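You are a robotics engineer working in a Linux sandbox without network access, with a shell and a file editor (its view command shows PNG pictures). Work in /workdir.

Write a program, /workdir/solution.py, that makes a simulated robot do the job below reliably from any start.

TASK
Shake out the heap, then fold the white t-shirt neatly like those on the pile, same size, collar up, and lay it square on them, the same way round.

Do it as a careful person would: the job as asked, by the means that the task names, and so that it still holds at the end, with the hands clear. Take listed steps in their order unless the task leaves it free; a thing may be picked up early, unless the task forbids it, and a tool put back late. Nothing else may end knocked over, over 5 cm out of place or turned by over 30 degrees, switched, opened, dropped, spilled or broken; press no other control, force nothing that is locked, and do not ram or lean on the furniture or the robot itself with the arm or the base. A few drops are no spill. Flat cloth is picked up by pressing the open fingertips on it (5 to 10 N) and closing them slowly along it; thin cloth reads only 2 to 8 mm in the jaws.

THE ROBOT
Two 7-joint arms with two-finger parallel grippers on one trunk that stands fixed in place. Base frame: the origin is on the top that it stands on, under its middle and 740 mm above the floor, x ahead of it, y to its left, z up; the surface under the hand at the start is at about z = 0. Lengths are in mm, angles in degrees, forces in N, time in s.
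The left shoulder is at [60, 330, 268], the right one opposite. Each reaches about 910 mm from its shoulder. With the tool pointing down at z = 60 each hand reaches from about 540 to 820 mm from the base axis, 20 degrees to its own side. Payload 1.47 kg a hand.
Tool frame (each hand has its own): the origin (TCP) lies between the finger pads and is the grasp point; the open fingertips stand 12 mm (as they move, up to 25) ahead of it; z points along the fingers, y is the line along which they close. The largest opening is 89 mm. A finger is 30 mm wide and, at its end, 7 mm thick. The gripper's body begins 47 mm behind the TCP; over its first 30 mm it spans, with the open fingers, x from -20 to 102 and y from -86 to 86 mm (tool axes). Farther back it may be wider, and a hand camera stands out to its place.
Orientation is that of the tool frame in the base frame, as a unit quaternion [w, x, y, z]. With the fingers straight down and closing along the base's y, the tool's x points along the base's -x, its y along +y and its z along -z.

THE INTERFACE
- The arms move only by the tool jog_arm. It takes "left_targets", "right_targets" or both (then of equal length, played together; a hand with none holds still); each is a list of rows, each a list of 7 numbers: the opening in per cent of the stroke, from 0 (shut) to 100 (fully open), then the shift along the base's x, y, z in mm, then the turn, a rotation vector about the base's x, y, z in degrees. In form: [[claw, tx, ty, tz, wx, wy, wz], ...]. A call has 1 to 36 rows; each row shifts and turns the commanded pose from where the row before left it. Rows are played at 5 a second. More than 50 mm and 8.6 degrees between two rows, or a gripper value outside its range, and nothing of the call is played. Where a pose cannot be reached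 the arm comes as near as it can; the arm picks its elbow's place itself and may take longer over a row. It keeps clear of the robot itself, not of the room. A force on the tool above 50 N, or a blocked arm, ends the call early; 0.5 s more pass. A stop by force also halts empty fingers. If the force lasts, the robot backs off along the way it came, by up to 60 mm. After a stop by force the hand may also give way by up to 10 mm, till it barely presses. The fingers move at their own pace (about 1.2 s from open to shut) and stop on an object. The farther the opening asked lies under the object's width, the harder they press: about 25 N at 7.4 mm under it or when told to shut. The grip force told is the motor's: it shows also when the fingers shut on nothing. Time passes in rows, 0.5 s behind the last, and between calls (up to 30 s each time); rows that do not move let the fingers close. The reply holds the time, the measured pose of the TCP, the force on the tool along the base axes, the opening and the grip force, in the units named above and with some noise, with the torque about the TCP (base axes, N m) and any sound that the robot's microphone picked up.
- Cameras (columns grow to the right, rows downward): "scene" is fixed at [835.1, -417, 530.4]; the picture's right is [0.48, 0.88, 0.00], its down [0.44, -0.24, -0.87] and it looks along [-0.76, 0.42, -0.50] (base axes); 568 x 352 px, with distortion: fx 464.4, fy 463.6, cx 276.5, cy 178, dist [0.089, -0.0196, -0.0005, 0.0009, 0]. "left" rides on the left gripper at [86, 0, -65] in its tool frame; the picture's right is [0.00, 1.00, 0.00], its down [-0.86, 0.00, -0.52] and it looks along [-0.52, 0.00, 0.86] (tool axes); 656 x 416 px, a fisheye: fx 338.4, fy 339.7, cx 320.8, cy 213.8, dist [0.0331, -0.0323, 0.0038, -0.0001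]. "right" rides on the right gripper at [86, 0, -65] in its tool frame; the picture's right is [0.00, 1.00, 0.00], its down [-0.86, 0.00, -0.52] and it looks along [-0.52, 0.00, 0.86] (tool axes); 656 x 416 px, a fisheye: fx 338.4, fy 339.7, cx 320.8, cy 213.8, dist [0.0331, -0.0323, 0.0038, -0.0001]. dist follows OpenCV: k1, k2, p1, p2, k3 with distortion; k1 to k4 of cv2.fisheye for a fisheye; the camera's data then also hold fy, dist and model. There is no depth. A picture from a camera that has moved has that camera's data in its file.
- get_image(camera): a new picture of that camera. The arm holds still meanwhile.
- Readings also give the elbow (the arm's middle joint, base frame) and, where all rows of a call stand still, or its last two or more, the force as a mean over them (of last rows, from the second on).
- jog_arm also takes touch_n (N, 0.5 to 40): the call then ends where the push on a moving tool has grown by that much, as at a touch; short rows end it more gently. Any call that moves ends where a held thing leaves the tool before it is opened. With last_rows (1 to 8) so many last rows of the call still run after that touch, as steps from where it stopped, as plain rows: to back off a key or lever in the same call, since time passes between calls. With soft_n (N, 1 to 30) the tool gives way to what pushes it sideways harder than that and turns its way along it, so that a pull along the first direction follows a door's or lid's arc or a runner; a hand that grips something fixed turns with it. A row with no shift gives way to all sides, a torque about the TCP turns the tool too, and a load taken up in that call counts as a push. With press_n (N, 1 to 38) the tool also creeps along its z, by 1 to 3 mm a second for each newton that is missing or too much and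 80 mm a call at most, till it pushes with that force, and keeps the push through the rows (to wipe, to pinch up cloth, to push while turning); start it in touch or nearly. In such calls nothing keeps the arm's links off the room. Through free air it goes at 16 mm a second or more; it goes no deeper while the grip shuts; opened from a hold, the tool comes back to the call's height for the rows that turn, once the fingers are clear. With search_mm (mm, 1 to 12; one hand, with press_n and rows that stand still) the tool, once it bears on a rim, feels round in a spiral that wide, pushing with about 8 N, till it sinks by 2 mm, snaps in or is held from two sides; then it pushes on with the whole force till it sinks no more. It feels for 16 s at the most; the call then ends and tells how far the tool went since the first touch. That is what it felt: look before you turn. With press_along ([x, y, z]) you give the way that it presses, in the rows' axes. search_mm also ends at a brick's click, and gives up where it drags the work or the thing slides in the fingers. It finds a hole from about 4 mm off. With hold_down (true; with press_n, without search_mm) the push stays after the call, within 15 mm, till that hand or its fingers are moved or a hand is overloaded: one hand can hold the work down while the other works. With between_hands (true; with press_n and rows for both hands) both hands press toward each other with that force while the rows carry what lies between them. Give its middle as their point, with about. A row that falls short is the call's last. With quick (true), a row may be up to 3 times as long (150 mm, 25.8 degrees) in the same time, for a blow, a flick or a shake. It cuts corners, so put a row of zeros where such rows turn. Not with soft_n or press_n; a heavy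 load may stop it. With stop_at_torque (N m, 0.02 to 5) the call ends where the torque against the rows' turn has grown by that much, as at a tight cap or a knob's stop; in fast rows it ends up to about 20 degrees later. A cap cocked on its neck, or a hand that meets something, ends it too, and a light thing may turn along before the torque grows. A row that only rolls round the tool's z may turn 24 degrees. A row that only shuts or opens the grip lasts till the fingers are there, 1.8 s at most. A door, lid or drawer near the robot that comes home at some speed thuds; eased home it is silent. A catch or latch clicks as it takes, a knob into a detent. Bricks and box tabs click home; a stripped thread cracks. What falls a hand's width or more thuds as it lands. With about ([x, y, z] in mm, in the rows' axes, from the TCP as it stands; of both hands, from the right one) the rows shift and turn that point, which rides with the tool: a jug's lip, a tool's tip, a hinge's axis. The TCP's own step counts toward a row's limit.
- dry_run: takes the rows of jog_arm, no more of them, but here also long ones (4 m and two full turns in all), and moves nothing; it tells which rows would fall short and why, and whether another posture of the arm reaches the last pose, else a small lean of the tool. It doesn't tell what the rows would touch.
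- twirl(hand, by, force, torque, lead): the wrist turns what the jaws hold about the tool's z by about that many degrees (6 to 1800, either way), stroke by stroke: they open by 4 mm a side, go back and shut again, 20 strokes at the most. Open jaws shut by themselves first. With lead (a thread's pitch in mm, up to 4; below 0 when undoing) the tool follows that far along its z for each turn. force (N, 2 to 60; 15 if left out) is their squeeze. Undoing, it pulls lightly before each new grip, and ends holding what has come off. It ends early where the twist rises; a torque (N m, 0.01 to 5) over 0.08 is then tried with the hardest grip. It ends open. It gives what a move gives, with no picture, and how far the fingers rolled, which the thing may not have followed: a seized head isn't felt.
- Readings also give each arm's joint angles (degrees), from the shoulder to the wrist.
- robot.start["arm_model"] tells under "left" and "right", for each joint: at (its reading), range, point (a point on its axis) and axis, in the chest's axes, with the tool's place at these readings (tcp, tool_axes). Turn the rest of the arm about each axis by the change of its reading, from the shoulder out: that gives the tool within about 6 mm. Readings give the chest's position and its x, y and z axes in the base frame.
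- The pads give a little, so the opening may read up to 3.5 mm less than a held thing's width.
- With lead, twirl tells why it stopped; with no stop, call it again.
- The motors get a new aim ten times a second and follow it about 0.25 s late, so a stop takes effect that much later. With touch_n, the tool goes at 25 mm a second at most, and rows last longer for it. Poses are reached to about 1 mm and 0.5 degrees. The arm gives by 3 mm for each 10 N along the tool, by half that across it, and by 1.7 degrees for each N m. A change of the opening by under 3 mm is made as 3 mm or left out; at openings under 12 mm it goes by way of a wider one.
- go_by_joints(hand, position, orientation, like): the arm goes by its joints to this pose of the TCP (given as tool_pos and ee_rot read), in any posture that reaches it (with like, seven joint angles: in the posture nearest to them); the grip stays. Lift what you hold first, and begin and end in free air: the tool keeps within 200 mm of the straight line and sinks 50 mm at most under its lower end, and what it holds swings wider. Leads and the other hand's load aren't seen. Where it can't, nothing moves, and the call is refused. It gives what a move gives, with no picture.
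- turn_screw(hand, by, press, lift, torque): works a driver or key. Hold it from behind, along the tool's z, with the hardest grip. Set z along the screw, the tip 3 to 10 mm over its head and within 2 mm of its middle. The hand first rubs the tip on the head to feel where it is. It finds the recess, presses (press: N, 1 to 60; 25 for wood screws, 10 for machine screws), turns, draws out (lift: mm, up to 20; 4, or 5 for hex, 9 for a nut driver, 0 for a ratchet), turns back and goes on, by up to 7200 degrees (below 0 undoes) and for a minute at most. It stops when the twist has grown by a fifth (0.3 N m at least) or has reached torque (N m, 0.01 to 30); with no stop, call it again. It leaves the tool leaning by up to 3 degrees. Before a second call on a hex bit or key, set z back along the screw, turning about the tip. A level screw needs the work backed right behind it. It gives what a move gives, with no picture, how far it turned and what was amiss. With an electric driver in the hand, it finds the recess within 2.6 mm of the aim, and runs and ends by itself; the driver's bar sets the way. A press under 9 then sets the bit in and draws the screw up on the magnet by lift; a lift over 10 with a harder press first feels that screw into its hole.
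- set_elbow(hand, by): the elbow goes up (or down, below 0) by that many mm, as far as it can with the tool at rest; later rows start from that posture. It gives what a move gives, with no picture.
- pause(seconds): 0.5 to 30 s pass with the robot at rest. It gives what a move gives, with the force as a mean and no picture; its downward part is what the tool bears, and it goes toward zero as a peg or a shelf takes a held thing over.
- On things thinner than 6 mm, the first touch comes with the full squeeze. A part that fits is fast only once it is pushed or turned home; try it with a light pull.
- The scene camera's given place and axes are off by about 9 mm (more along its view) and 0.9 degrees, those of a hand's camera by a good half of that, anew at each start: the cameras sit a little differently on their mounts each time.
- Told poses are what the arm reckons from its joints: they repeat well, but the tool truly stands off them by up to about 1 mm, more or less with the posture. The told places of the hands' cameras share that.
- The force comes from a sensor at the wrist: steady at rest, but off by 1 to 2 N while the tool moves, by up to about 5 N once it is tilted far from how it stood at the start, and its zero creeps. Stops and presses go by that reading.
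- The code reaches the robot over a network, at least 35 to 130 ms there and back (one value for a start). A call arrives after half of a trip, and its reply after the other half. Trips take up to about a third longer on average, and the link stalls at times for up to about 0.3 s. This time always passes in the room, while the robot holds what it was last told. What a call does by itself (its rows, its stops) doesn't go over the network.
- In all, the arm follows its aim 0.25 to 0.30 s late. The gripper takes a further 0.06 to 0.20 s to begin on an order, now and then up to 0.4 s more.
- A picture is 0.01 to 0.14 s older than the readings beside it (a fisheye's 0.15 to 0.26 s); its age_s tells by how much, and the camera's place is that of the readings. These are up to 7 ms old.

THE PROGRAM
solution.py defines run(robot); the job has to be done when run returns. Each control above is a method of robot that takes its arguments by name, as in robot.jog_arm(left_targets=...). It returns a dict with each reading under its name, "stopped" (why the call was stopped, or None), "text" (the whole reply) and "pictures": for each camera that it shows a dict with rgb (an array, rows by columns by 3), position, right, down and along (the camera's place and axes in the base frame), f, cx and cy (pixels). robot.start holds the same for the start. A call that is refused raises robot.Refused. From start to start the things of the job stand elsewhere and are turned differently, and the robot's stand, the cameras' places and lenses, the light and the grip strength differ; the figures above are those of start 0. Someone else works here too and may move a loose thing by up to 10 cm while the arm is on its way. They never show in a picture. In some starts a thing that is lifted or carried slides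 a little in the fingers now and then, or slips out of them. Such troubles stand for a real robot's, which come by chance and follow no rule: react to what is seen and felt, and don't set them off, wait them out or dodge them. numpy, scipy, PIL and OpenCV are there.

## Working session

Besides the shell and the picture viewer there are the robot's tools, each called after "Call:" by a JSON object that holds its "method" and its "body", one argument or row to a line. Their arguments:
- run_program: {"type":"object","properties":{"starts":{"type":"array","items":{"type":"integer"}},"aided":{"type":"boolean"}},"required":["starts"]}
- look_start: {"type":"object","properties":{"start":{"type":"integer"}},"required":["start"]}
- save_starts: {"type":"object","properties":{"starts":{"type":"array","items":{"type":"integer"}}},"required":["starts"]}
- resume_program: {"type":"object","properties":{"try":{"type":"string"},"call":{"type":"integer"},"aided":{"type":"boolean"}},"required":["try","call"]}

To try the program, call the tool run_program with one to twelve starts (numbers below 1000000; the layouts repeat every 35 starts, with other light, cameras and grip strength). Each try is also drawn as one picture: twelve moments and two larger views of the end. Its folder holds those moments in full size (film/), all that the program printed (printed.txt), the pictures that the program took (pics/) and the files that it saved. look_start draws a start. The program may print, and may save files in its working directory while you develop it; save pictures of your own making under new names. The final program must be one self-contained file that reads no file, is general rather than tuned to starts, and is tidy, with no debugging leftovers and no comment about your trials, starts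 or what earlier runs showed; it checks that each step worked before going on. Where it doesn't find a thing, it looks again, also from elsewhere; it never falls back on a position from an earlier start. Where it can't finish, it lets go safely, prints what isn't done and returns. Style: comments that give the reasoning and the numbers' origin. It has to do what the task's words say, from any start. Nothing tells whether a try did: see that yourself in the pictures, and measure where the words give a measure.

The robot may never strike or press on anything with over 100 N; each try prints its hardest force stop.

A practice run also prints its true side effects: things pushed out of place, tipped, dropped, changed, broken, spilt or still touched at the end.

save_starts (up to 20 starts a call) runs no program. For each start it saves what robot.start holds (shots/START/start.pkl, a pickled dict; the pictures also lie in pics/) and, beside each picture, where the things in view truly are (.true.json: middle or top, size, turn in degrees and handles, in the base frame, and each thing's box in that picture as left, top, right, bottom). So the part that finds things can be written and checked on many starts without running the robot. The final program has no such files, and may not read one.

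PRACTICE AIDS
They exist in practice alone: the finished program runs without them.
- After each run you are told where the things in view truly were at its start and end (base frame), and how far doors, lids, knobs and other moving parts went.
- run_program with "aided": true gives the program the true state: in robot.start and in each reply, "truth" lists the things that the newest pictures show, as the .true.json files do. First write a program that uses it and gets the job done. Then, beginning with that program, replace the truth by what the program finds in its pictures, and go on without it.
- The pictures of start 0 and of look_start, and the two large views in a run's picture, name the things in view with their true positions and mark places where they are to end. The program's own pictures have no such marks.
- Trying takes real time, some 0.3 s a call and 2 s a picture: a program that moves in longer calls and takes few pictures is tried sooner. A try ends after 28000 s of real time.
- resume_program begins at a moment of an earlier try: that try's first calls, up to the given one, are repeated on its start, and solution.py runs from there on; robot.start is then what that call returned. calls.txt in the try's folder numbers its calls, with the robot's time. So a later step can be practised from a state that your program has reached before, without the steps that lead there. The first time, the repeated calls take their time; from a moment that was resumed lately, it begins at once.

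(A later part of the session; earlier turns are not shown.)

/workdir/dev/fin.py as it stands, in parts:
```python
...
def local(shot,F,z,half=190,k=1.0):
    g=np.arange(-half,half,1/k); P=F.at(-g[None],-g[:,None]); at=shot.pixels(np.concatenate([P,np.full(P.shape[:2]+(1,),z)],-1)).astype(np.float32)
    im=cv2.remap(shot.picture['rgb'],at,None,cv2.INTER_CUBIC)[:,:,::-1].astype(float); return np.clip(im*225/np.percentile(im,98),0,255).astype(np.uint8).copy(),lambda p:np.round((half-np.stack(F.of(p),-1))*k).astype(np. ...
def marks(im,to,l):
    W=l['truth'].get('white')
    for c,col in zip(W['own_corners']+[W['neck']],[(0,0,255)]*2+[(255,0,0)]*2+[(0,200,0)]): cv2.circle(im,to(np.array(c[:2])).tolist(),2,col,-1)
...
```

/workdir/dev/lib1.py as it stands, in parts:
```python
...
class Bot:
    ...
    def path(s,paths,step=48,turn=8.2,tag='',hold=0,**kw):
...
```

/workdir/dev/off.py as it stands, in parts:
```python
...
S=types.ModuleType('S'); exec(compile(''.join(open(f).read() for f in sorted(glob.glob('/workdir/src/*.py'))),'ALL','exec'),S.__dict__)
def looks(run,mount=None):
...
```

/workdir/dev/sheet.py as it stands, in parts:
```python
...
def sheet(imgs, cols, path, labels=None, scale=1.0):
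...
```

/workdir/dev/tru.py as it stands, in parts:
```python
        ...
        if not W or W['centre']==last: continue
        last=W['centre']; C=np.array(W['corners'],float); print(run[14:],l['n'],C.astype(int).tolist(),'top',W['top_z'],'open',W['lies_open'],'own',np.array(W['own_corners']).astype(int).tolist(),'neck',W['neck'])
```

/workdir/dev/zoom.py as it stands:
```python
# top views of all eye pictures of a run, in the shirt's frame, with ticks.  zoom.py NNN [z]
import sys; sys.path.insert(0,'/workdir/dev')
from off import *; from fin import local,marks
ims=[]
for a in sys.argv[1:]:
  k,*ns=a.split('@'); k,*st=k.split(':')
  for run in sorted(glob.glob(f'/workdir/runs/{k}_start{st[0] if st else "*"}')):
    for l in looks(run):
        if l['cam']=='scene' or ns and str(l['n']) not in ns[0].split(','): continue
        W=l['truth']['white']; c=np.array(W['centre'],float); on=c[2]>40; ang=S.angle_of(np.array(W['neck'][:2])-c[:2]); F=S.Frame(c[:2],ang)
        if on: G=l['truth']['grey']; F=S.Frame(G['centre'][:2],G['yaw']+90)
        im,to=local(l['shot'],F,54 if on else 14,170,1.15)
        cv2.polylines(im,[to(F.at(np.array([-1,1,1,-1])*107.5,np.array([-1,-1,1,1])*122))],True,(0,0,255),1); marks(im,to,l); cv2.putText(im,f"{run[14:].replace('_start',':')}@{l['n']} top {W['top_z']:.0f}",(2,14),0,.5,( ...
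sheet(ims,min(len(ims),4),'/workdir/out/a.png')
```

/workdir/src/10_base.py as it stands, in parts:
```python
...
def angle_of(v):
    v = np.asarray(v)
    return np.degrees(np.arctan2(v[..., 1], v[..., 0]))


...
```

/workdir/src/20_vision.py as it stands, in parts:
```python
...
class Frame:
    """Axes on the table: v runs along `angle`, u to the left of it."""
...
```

```bash
cd /workdir; export OMP_NUM_THREADS=1 OPENBLAS_NUM_THREADS=1; cut -c1-200 runs/058_start11/log.txt | grep -v go_by; python3 dev/zoom.py 058; cp out/a.png out/b.png; python3 dev/pics.py - scene 400
```

```text
ctx 017:11
2 t=262 pic right own [421,203,6] [488,198,13] [403,-145,12] [324,-159,21] neck [308,-244,2] top 40.0
strip [194,199,203,204,205,204,204,200,199] neck 6.11 len 485.46
  pinch -35.41 ('l', [529, 184, 42, 181, -14, -6]) ('r', [377, 233, 42, 361, 14, -6])
5 [615] t=270 pinch<handle L[529,185,130,181,-14,-6] w49.5 F[-1,0,0] e1 R[377,233,130,361,14,-6] w49.5 F[0,0,0] e8 
6 [619] t=272 pinch<handle L[531,184,43,181,-14,-6] w49.5 F[-1,0,0] e2 R[377,233,42,361,14,-6] w49.5 F[0,0,0] e4 
7 [627] t=274 pinch<handle L[530,184,29,181,-14,-6] w50.1 F[-4,1,7] e2 R[378,236,29,361,14,-5] w50.4 F[0,0,6] e4 
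8 [638] t=276 pinch<handle L[531,184,29,181,-14,-6] w2.7 F[-3,2,8] e2 R[379,234,31,361,14,-6] w4.5 F[0,-1,8] e5 
9 [670] t=282 carry<handle L[378,-268,44,181,-2,-25] w2.7 F[-1,1,1] e40 R[221,-210,43,361,1,-12] w3.9 F[1,0,1] e66 
10 [678] t=283 let_go<handle L[378,-268,44,181,-2,-25] w30.3 F[0,0,1] e40 R[220,-210,43,361,1,-12] w31.2 F[0,0,0] e67 
11 [684] t=284 let_go<handle L[375,-279,139,181,-2,-25] w30.9 F[-1,0,0] e29 R[216,-222,138,361,1,-11] w31.2 F[0,0,0] e105 
14 [691] t=293 hold_eye<view L[380,330,519,180,5,0] w30.9 F[0,0,0] e1 R[300,0,630,180,28,5] w88.8 F[0,0,0] e1 
15 t=293 pic right own [243,-252,11] [328,-308,3] [395,-148,9] [323,-161,10] neck [306,-239,2] top 42.0
  folded [317,-150] 249.05 209.0 233.0 ends [120,126] out 20.09 fill 0.88 ink 0  widths [215,213,211,210,207,209,208,189,191]
  pinch -6.28 ('r', [435, -84, 48, 159, -17, -4]) ('l', [273, -22, 48, 159, -4, -9])
18 [699] t=300 pinch<handle L[274,-23,136,159,-3,-9] w44.7 F[-1,0,0] e2 R[435,-84,136,159,-17,-4] w44.4 F[0,0,0] e2 
19 [701] t=301 pinch<handle L[273,-23,48,159,-4,-9] w44.7 F[-1,0,0] e1 R[436,-84,48,159,-17,-4] w44.7 F[1,0,0] e3 
20 [710] t=303 pinch<handle L[274,-23,29,159,-4,-9] w44.7 F[-1,0,2] e1 R[436,-83,31,159,-16,-4] w45.3 F[0,0,6] e2 
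21 [722] t=305 pinch<handle L[274,-23,28,159,-4,-9] w45.3 F[-1,1,6] e2 R[436,-83,31,159,-16,-4] w45.6 F[0,0,8] e2 
22 [735] t=306 pinch<handle L[275,-25,31,159,-4,-10] w8.1 F[-1,0,10] e2 R[438,-85,34,159,-16,-4] w8.1 F[0,-1,8] e3 
23 [773] t=312 carry<handle L[222,-151,38,159,5,15] w7.2 F[1,1,3] e41 R[383,-215,37,159,-8,19] w7.2 F[0,1,3] e2 
24 [782] t=314 let_go<handle L[222,-150,37,159,5,15] w31.2 F[0,0,0] e41 R[382,-215,36,159,-8,19] w31.2 F[0,0,0] e3 
25 [788] t=315 let_go<handle L[212,-176,133,159,9,3] w31.2 F[0,1,0] e29 R[371,-242,132,159,-8,19] w31.2 F[0,0,0] e14 
28 [792] t=322 hold_eye<view L[380,330,519,180,5,0] w31.2 F[0,0,0] e1 R[300,0,630,180,29,5] w88.5 F[0,0,0] e1 
29 t=322 pic right own [343,10,7] [439,-28,3] [398,-138,9] [353,-75,13] neck [391,-10,22] top 46.0
  folded [336,-101] 65.64 210.0 224.0 ends [106,110] out 6.15 fill 0.92 ink 337 [1,-34] widths [209,210,208,208,211,209,215,211,180]
Traceback (most recent call last):
  File "solution.py", line 2014, in run
    try: f(robot)
         ~^^^^^^^
  File "solution.py", line 2036, in run
    hands=j.pinch(plan,66,5.3); n=len(plan.stops)
  File "solution.py", line 1593, in pinch
    hands = list(plan.start)
                 ^^^^^^^^^^
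AttributeError: 'NoneType' object has no attribute 'start'
Traceback (most recent call last):
  File "/workdir/dev/pics.py", line 13, in <module>
    sheet(ims,min(len(ims),1600//N),'/workdir/out/a.png')
    ~~~~~^^^^^^^^^^^^^^^^^^^^^^^^^^^^^^^^^^^^^^^^^^^^^^^^
  File "/workdir/dev/sheet.py", line 3, in sheet
    h=max(i.shape[0] for i in imgs); w=max(i.shape[1] for i in imgs)
ValueError: max() iterable argument is empty
```

View /workdir/out/a.png

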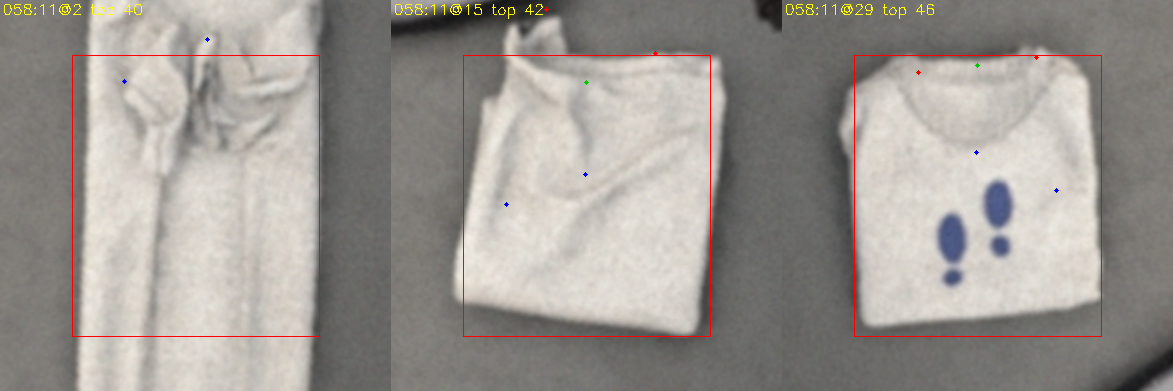

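View /workdir/out/b.png

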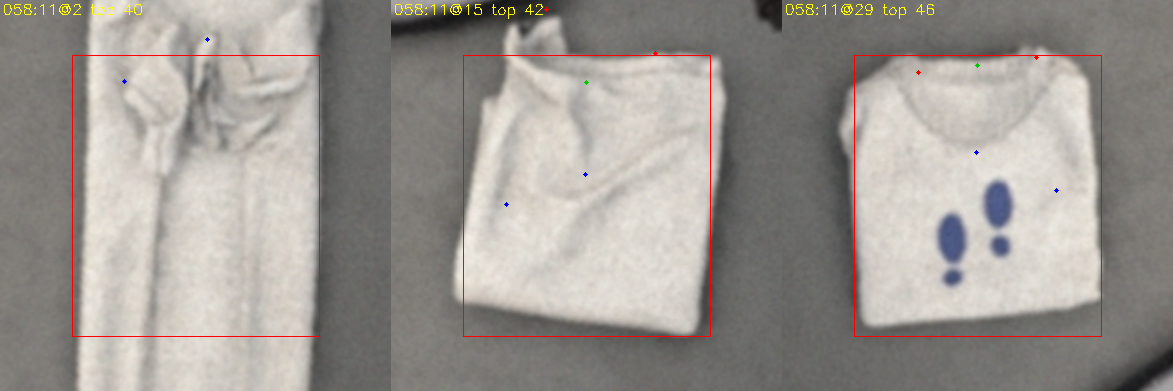

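```bash
cd /workdir; export OMP_NUM_THREADS=1 OPENBLAS_NUM_THREADS=1; cat > dev/bites.py <<'E'
# readings of the pinches by step: bites.py 056
import sys,re,glob
for f in sorted(glob.glob(f'/workdir/runs/{sys.argv[1]}_*/log.txt')):
    out=[]; kind='?'; last=None; lean=''
    for l in open(f):
        if l.startswith('flap'): kind='F'
        elif l.startswith('strip'): kind='H'
        elif l.startswith('  folded'): kind='R'
        elif l.startswith('stack'): kind='C'
        elif l.startswith('pull'): kind='P'
        elif l.startswith(('state','lay')): kind=''
        if l.startswith('  pinch'): lean=[round((int(a)**2+int(b)**2)**.5) for a,b in re.findall(r'(-?\d+), (-?\d+)\]\)',l)]
        w=re.findall(r' w([\d.]+)',l)
        if ' pinch' in l and w and min(map(float,w))<20 and kind and kind!='F': out.append(f"{kind}{'/'.join(w)}({'/'.join(map(str,lean))})")
    print(f.split('/')[3][9:],' '.join(out))
E
python3 dev/bites.py 056; cat > dev/strips.py <<'E'
import sys,re; sys.path.insert(0,'/workdir/dev')
from off import *; from fin import local,marks
ims=[]
for run in sorted(glob.glob(f'/workdir/runs/{sys.argv[1]}_*')):
    T=open(run+'/log.txt').read().split('\n'); ns=[int(T[i-1].split()[0]) for i,l in enumerate(T) if l.startswith(sys.argv[2] if len(sys.argv)>2 else 'strip')]
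    for l in looks(run):
        if l['n'] in ns:
            W=l['truth']['white']; h=np.mean(W['own_corners'][:2],0)[:2]; n=np.array(W['neck'][:2],float); F=S.Frame((h+n)/2,S.angle_of(n-np.array(W['centre'][:2])))
            im,to=local(l['shot'],F,10,270,.9); marks(im,to,l); im=im[:,110:-110].copy(); cv2.putText(im,f"{run[14:].replace('_start',':')}@{l['n']} {W['top_z']:.0f}",(2,14),0,.5,(0,255,255),1); ims.append(im)
sheet(ims,6,'/workdir/out/a.png')
E
python3 dev/strips.py 056
```

```text
0 H4.4/4.1(15/15) R7.8/8.5(9/17) C6.3/10.0(18/12)
13 H3.7/1.9(6/16) R7.8/6.8(10/17) C8.7/10.5(18/12) P30.4/6.8(0)
17 H2.2/3.0(15/15) R6.7/6.3(10/17) C6.7/4.4(19/12) C7.8/6.3(19/12) H3.3/2.2(6/15) R7.0/7.0(17/10) C10.4/8.1(19/12) P30.7/8.1(0)
2 H3.1/3.9(15/6) R6.8/7.3(10/17) C9.9/8.1(18/12)
22 
23 
27 H4.8/3.2(15/16) R7.2/8.1(9/17) C9.2/6.8(18/18) P7.5/30.8(0) P8.1/30.8(14)
33 H4.3/3.1(15/15) R7.9/8.4(17/10) C4.8/6.8(18/12) C8.8/7.2(18/13) H4.8/4.0(16/15) R7.6/6.5(10/17) C9.6/9.6(18/12) P31.6/7.9(0)
34 H3.2/2.8(16/15) R7.2/8.4(17/18) C4.4/6.0(18/12) C5.6/9.6(12/12) H3.6/3.6(6/5) R7.6/9.6(10/10) C10.4/12.8(12/12) P30.8/7.6(0)
4 
6 
9 H6.6/3.9(6/16) R8.2/7.0(17/10) C4.3/8.6(12/12) C5.5/9.0(18/12) P31.2/7.4(0)
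```

View /workdir/out/a.png

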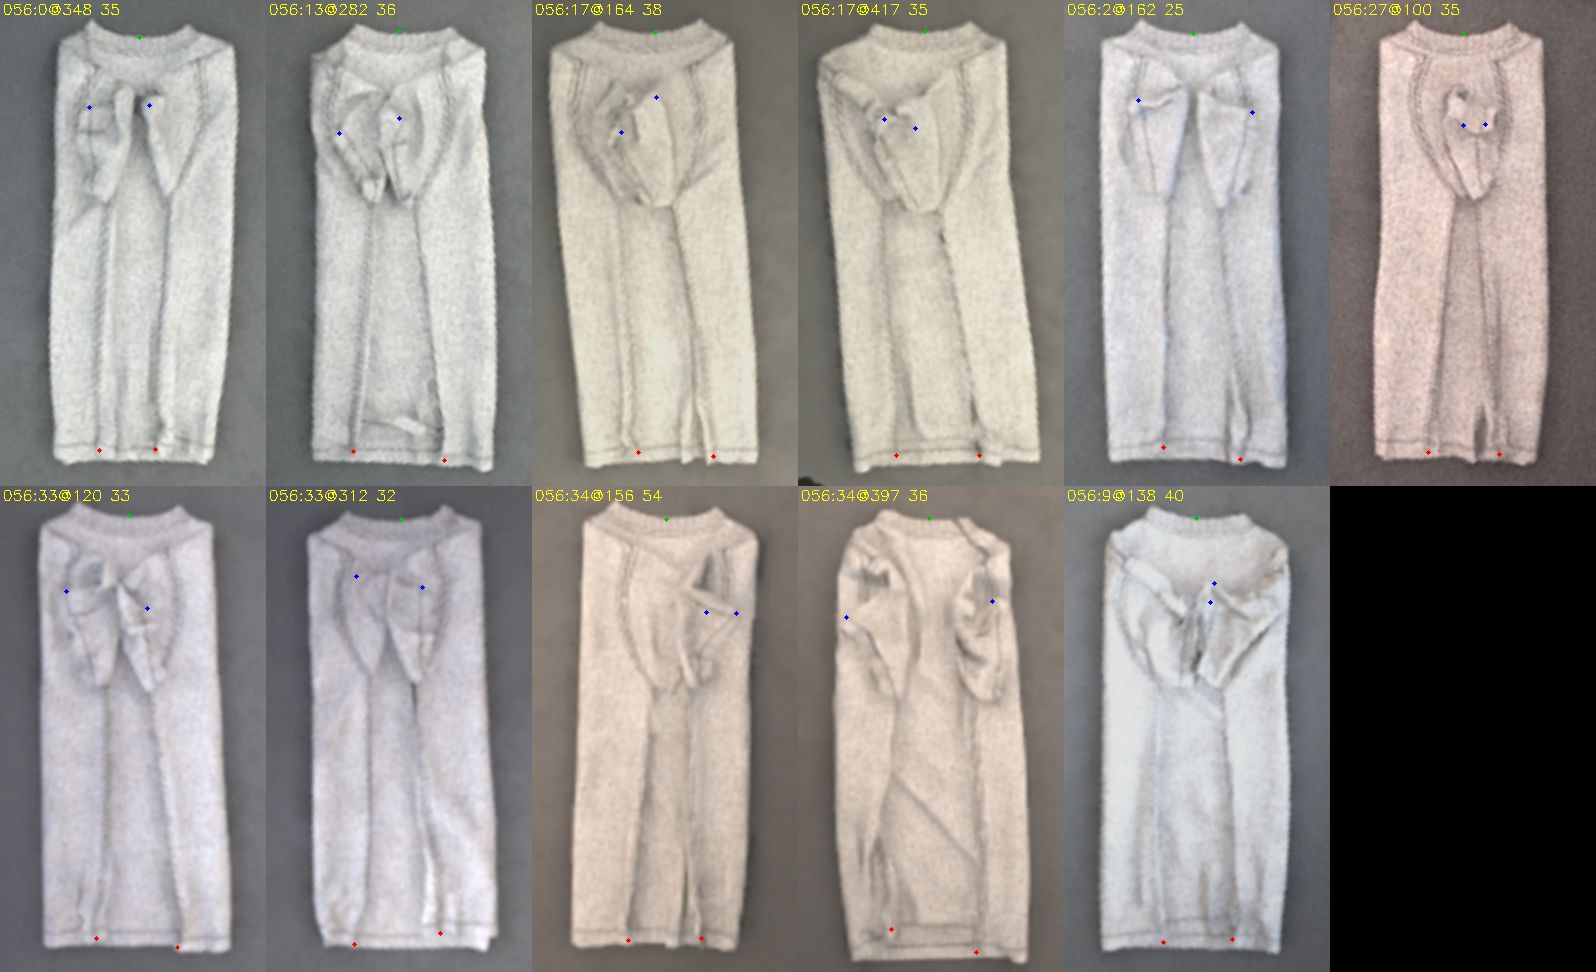

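```bash
cd /workdir; ls; wc -l src/*
```

```text
__pycache__
dev
old
out
pics
runs
shots
solution.py
src
start0
    53 src/10_base.py
   147 src/20_vision.py
   216 src/30_room.py
   183 src/35_cloth.py
   214 src/40_model.py
   502 src/45_plans.py
   155 src/50_arms.py
   465 src/70_job.py
    23 src/80_run.py
  1958 total
```

```bash
cd /workdir; cat src/10_base.py src/20*.py
```

```text
from collections import namedtuple
from contextlib import suppress
from functools import cache
from heapq import heappop, heappush
from itertools import accumulate, islice, product, takewhile

import cv2
import numpy as np
from scipy import ndimage as ndi
from scipy.optimize import least_squares
from scipy.spatial.transform import Rotation

HANDS = ("left", "right")
OTHER = {"left": "right", "right": "left"}


class Trouble(Exception):
    """A step did not work; the shirt may be in any state and has to be looked at again."""


class Missed(Trouble):
    """A pinch took nothing, so the shirt still lies as it did."""


class Slipped(Trouble):
    """Cloth left the jaws."""


class GiveUp(Exception):
    """The job cannot be finished."""


def way(angle):
    """Unit vector on the table for an angle in degrees."""
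    a = np.radians(angle)
    return np.stack([np.cos(a), np.sin(a)], -1)


def angle_of(v):
    v = np.asarray(v)
    return np.degrees(np.arctan2(v[..., 1], v[..., 0]))


def wrap(angle, period=360):
    return (angle + period / 2) % period - period / 2


def norm(v):
    return np.linalg.norm(v, axis=-1)


def unit(v):
    return v / (norm(v)[..., None] + 1e-9)


# ---------------------------------------------------------------- pictures, as maps of the table
CELL = 2.0          # mm; about one pixel of a hand camera from the viewing height
GRID = np.stack(np.meshgrid(np.arange(-320, 1000, CELL), np.arange(-900, 900, CELL), indexing="ij"), -1)
# The table right in front of the robot, where its colour is sampled.
MIDDLE = (np.abs(GRID[..., 0] - 330) < 220) & (np.abs(GRID[..., 1]) < 380)


def sample(layer, points):
    """A map's values at points on the table."""
    at = (np.asarray(points, float) - GRID[0, 0]) / CELL
    values = ndi.map_coordinates(layer, at.reshape(-1, 2).T, output=float, order=1, mode="nearest")
    return values.reshape(at.shape[:-1])


def painted(polygon):
    """The map that is true inside a polygon."""
    layer = np.zeros(GRID.shape[:2], np.uint8)
    corners = (np.asarray(polygon) - GRID[0, 0])[:, ::-1] / CELL
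    return cv2.fillPoly(layer, [np.round(16 * corners).astype(np.int32)], 1, shift=4) > 0


def depth_in(mask):
    """Signed distance (mm) from a mask's edge, positive inside."""
    inside, outside = (cv2.distanceTransform(m.astype(np.uint8), cv2.DIST_L2, 5) for m in (mask, ~mask))
    return CELL * (inside - outside - 0.5 * np.sign(inside - outside))


def opened(mask, radius):
    """The mask without what is narrower than a disc of this radius (mm)."""
    size = 2 * int(radius / CELL) + 1
    disc = cv2.getStructuringElement(cv2.MORPH_ELLIPSE, (size, size))
    return cv2.morphologyEx(mask.astype(np.uint8), cv2.MORPH_OPEN, disc) > 0


def patches(mask, least=0.0):
    """The connected parts of at least this area (mm²), the largest first."""
    count, labels, stats, _ = cv2.connectedComponentsWithStats(mask.astype(np.uint8))
    areas = stats[1:, cv2.CC_STAT_AREA] * CELL ** 2
    return [labels == k + 1 for k in np.argsort(-areas) if areas[k] >= least]


def outline(mask):
    """Points along the outer edge of a mask."""
    edges = cv2.findContours(mask.astype(np.uint8), cv2.RETR_EXTERNAL, cv2.CHAIN_APPROX_NONE)[0]
    return max(edges, key=len)[:, 0, ::-1] * CELL + GRID[0, 0]


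def hull(points):
    return cv2.convexHull(np.asarray(points, np.float32))[:, 0].astype(float)


class Frame:
    """Axes on the table: v runs along `angle`, u to the left of it."""

    def __init__(self, origin, angle):
        self.origin, self.angle = np.asarray(origin, float), float(angle)
        self.along, self.side = way(angle), way(angle + 90)

    def at(self, u, v):
        u, v = np.broadcast_arrays(u, v)
        return self.origin + u[..., None] * self.side + v[..., None] * self.along

    def of(self, points):
        offset = np.asarray(points) - self.origin
        return offset @ self.side, offset @ self.along


class Shot:
    """A hand camera's picture. `mount` corrects the camera's told place (mm) and axes (degrees)."""

    def __init__(self, picture, poses, hand, mount):
        self.picture, self.poses, self.hand = picture, poses, hand
        self.told_axes = np.array([picture["right"], picture["down"], picture["along"]], float)
        self.place, self.axes = self.camera(mount)
        self.clear = self.unhidden(poses)

    def camera(self, mount):
        turn = Rotation.from_rotvec(mount[3:], degrees=True).as_matrix()
        return self.picture["position"] + mount[:3] @ self.told_axes, turn @ self.told_axes

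    def remounted(self, mount):
        return Shot(self.picture, self.poses, self.hand, mount)

    def pixels(self, points):
        """OpenCV's fisheye model."""
        p, k = self.picture, self.picture["dist"]
        local = (points - self.place) @ self.axes.T
        off_axis = norm(local[..., :2]) + 1e-9
        t = np.minimum(np.arctan2(off_axis, local[..., 2]), 1.3)
        bent = t * np.polyval([k[3], k[2], k[1], k[0], 1], t * t)
        return local[..., :2] * (bent / off_axis)[..., None] * [p["f"], p["fy"]] + [p["cx"], p["cy"]]

    def unhidden(self, poses):
        """The pixels that show neither the lens's rim nor the robot, which is as white as the shirt."""
        p = self.picture
        rows, columns = np.indices(p["rgb"].shape[:2])
        clear = (np.hypot(columns - p["cx"], rows - p["cy"]) < p["f"]).astype(np.uint8)
        balls = [([0, 0, z], MAST_RADIUS) for z in range(0, 400, 30)]
        for hand in HANDS:
            balls += [([*SHOULDER[hand][:2], z], 64 + z / 10) for z in range(0, 300, 30)]
            pose = poses[hand][None]
            arm = list(zip(arm_balls(hand, pose, *elbow_up(hand, pose)[:2])[0], BALL_RADII + 6))
            balls += arm[:5] if hand == self.hand else arm
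        tool = rotation(poses[self.hand])
        balls += [(tcp_at(poses[self.hand]) + tool.apply([0, side * (50 + 0.1 * back), 4 - back]), 17)
                  for side in (-1, 1) for back in range(0, 50, 8)]      # the open fingers
        for centre, radius in balls:
            centre = np.asarray(centre, float)
            if unit(centre - self.place) @ self.axes[2] > 0.3:
                size = p["f"] * np.arcsin(min(1, radius / norm(centre - self.place)))
                cv2.circle(clear, self.pixels(centre).astype(int).tolist(), int(1.1 * size), 0, -1)
        return clear

    def from_above(self, height):
        """Log colour of the plane at this height, and where that plane is in view."""
        points = np.concatenate([GRID, np.full(GRID.shape[:2] + (1,), height)], -1)
        at = self.pixels(points).astype(np.float32)
        colour = cv2.remap(self.picture["rgb"], at, None, cv2.INTER_CUBIC).astype(np.float32)
        seen = cv2.remap(self.clear, at, None, cv2.INTER_NEAREST) > 0
        return np.log(cv2.GaussianBlur(colour, (0, 0), 0.7) + 4), seen


class Map:
    """A shot seen from above, its colours taken relative to the bare table's.

    That cancels exposure, colour cast and the fall of the light, which differ between cameras."""

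    def __init__(self, shot, height, table=MIDDLE):
        self.shot, self.height = shot, height
        colour, self.seen = shot.from_above(height)
        x, y = (GRID[..., 0] - 350) / 400, GRID[..., 1] / 500
        terms = np.stack([np.ones_like(x), x, y, x * x, x * y, y * y], -1)
        used = (table & self.seen)[::4, ::4]
        known, values = terms[::4, ::4][used], colour[::4, ::4][used]
        # The table is darker than the shirts, so the fit starts from the darker samples.
        level, tint = values.mean(1), values[:, 0] - values[:, 2]
        low, high = np.percentile(level, [8, 45])
        bare = (level > low) & (level < high) & (np.abs(tint - np.median(tint)) < 0.1)
        for tolerance, order in ((0.2, 1), (0.15, 3), (0.12, 3), (0.1, 6), (0.09, 6), (0.08, 6)):
            fit = np.linalg.lstsq(known[bare, :order], values[bare], rcond=None)[0]
            bare = (np.abs(values - known[:, :order] @ fit) < tolerance).all(1)
        relative = colour - terms @ fit
        self.light = relative.min(-1)                       # table 0, grey shirt 0.3, white shirt 0.6
        self.warmth = relative[..., 0] - relative[..., 2]   # print -0.6, basket -0.45, wall 0.2, floor 0.43
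        self.blue = self.seen & (self.warmth < -0.3)
```

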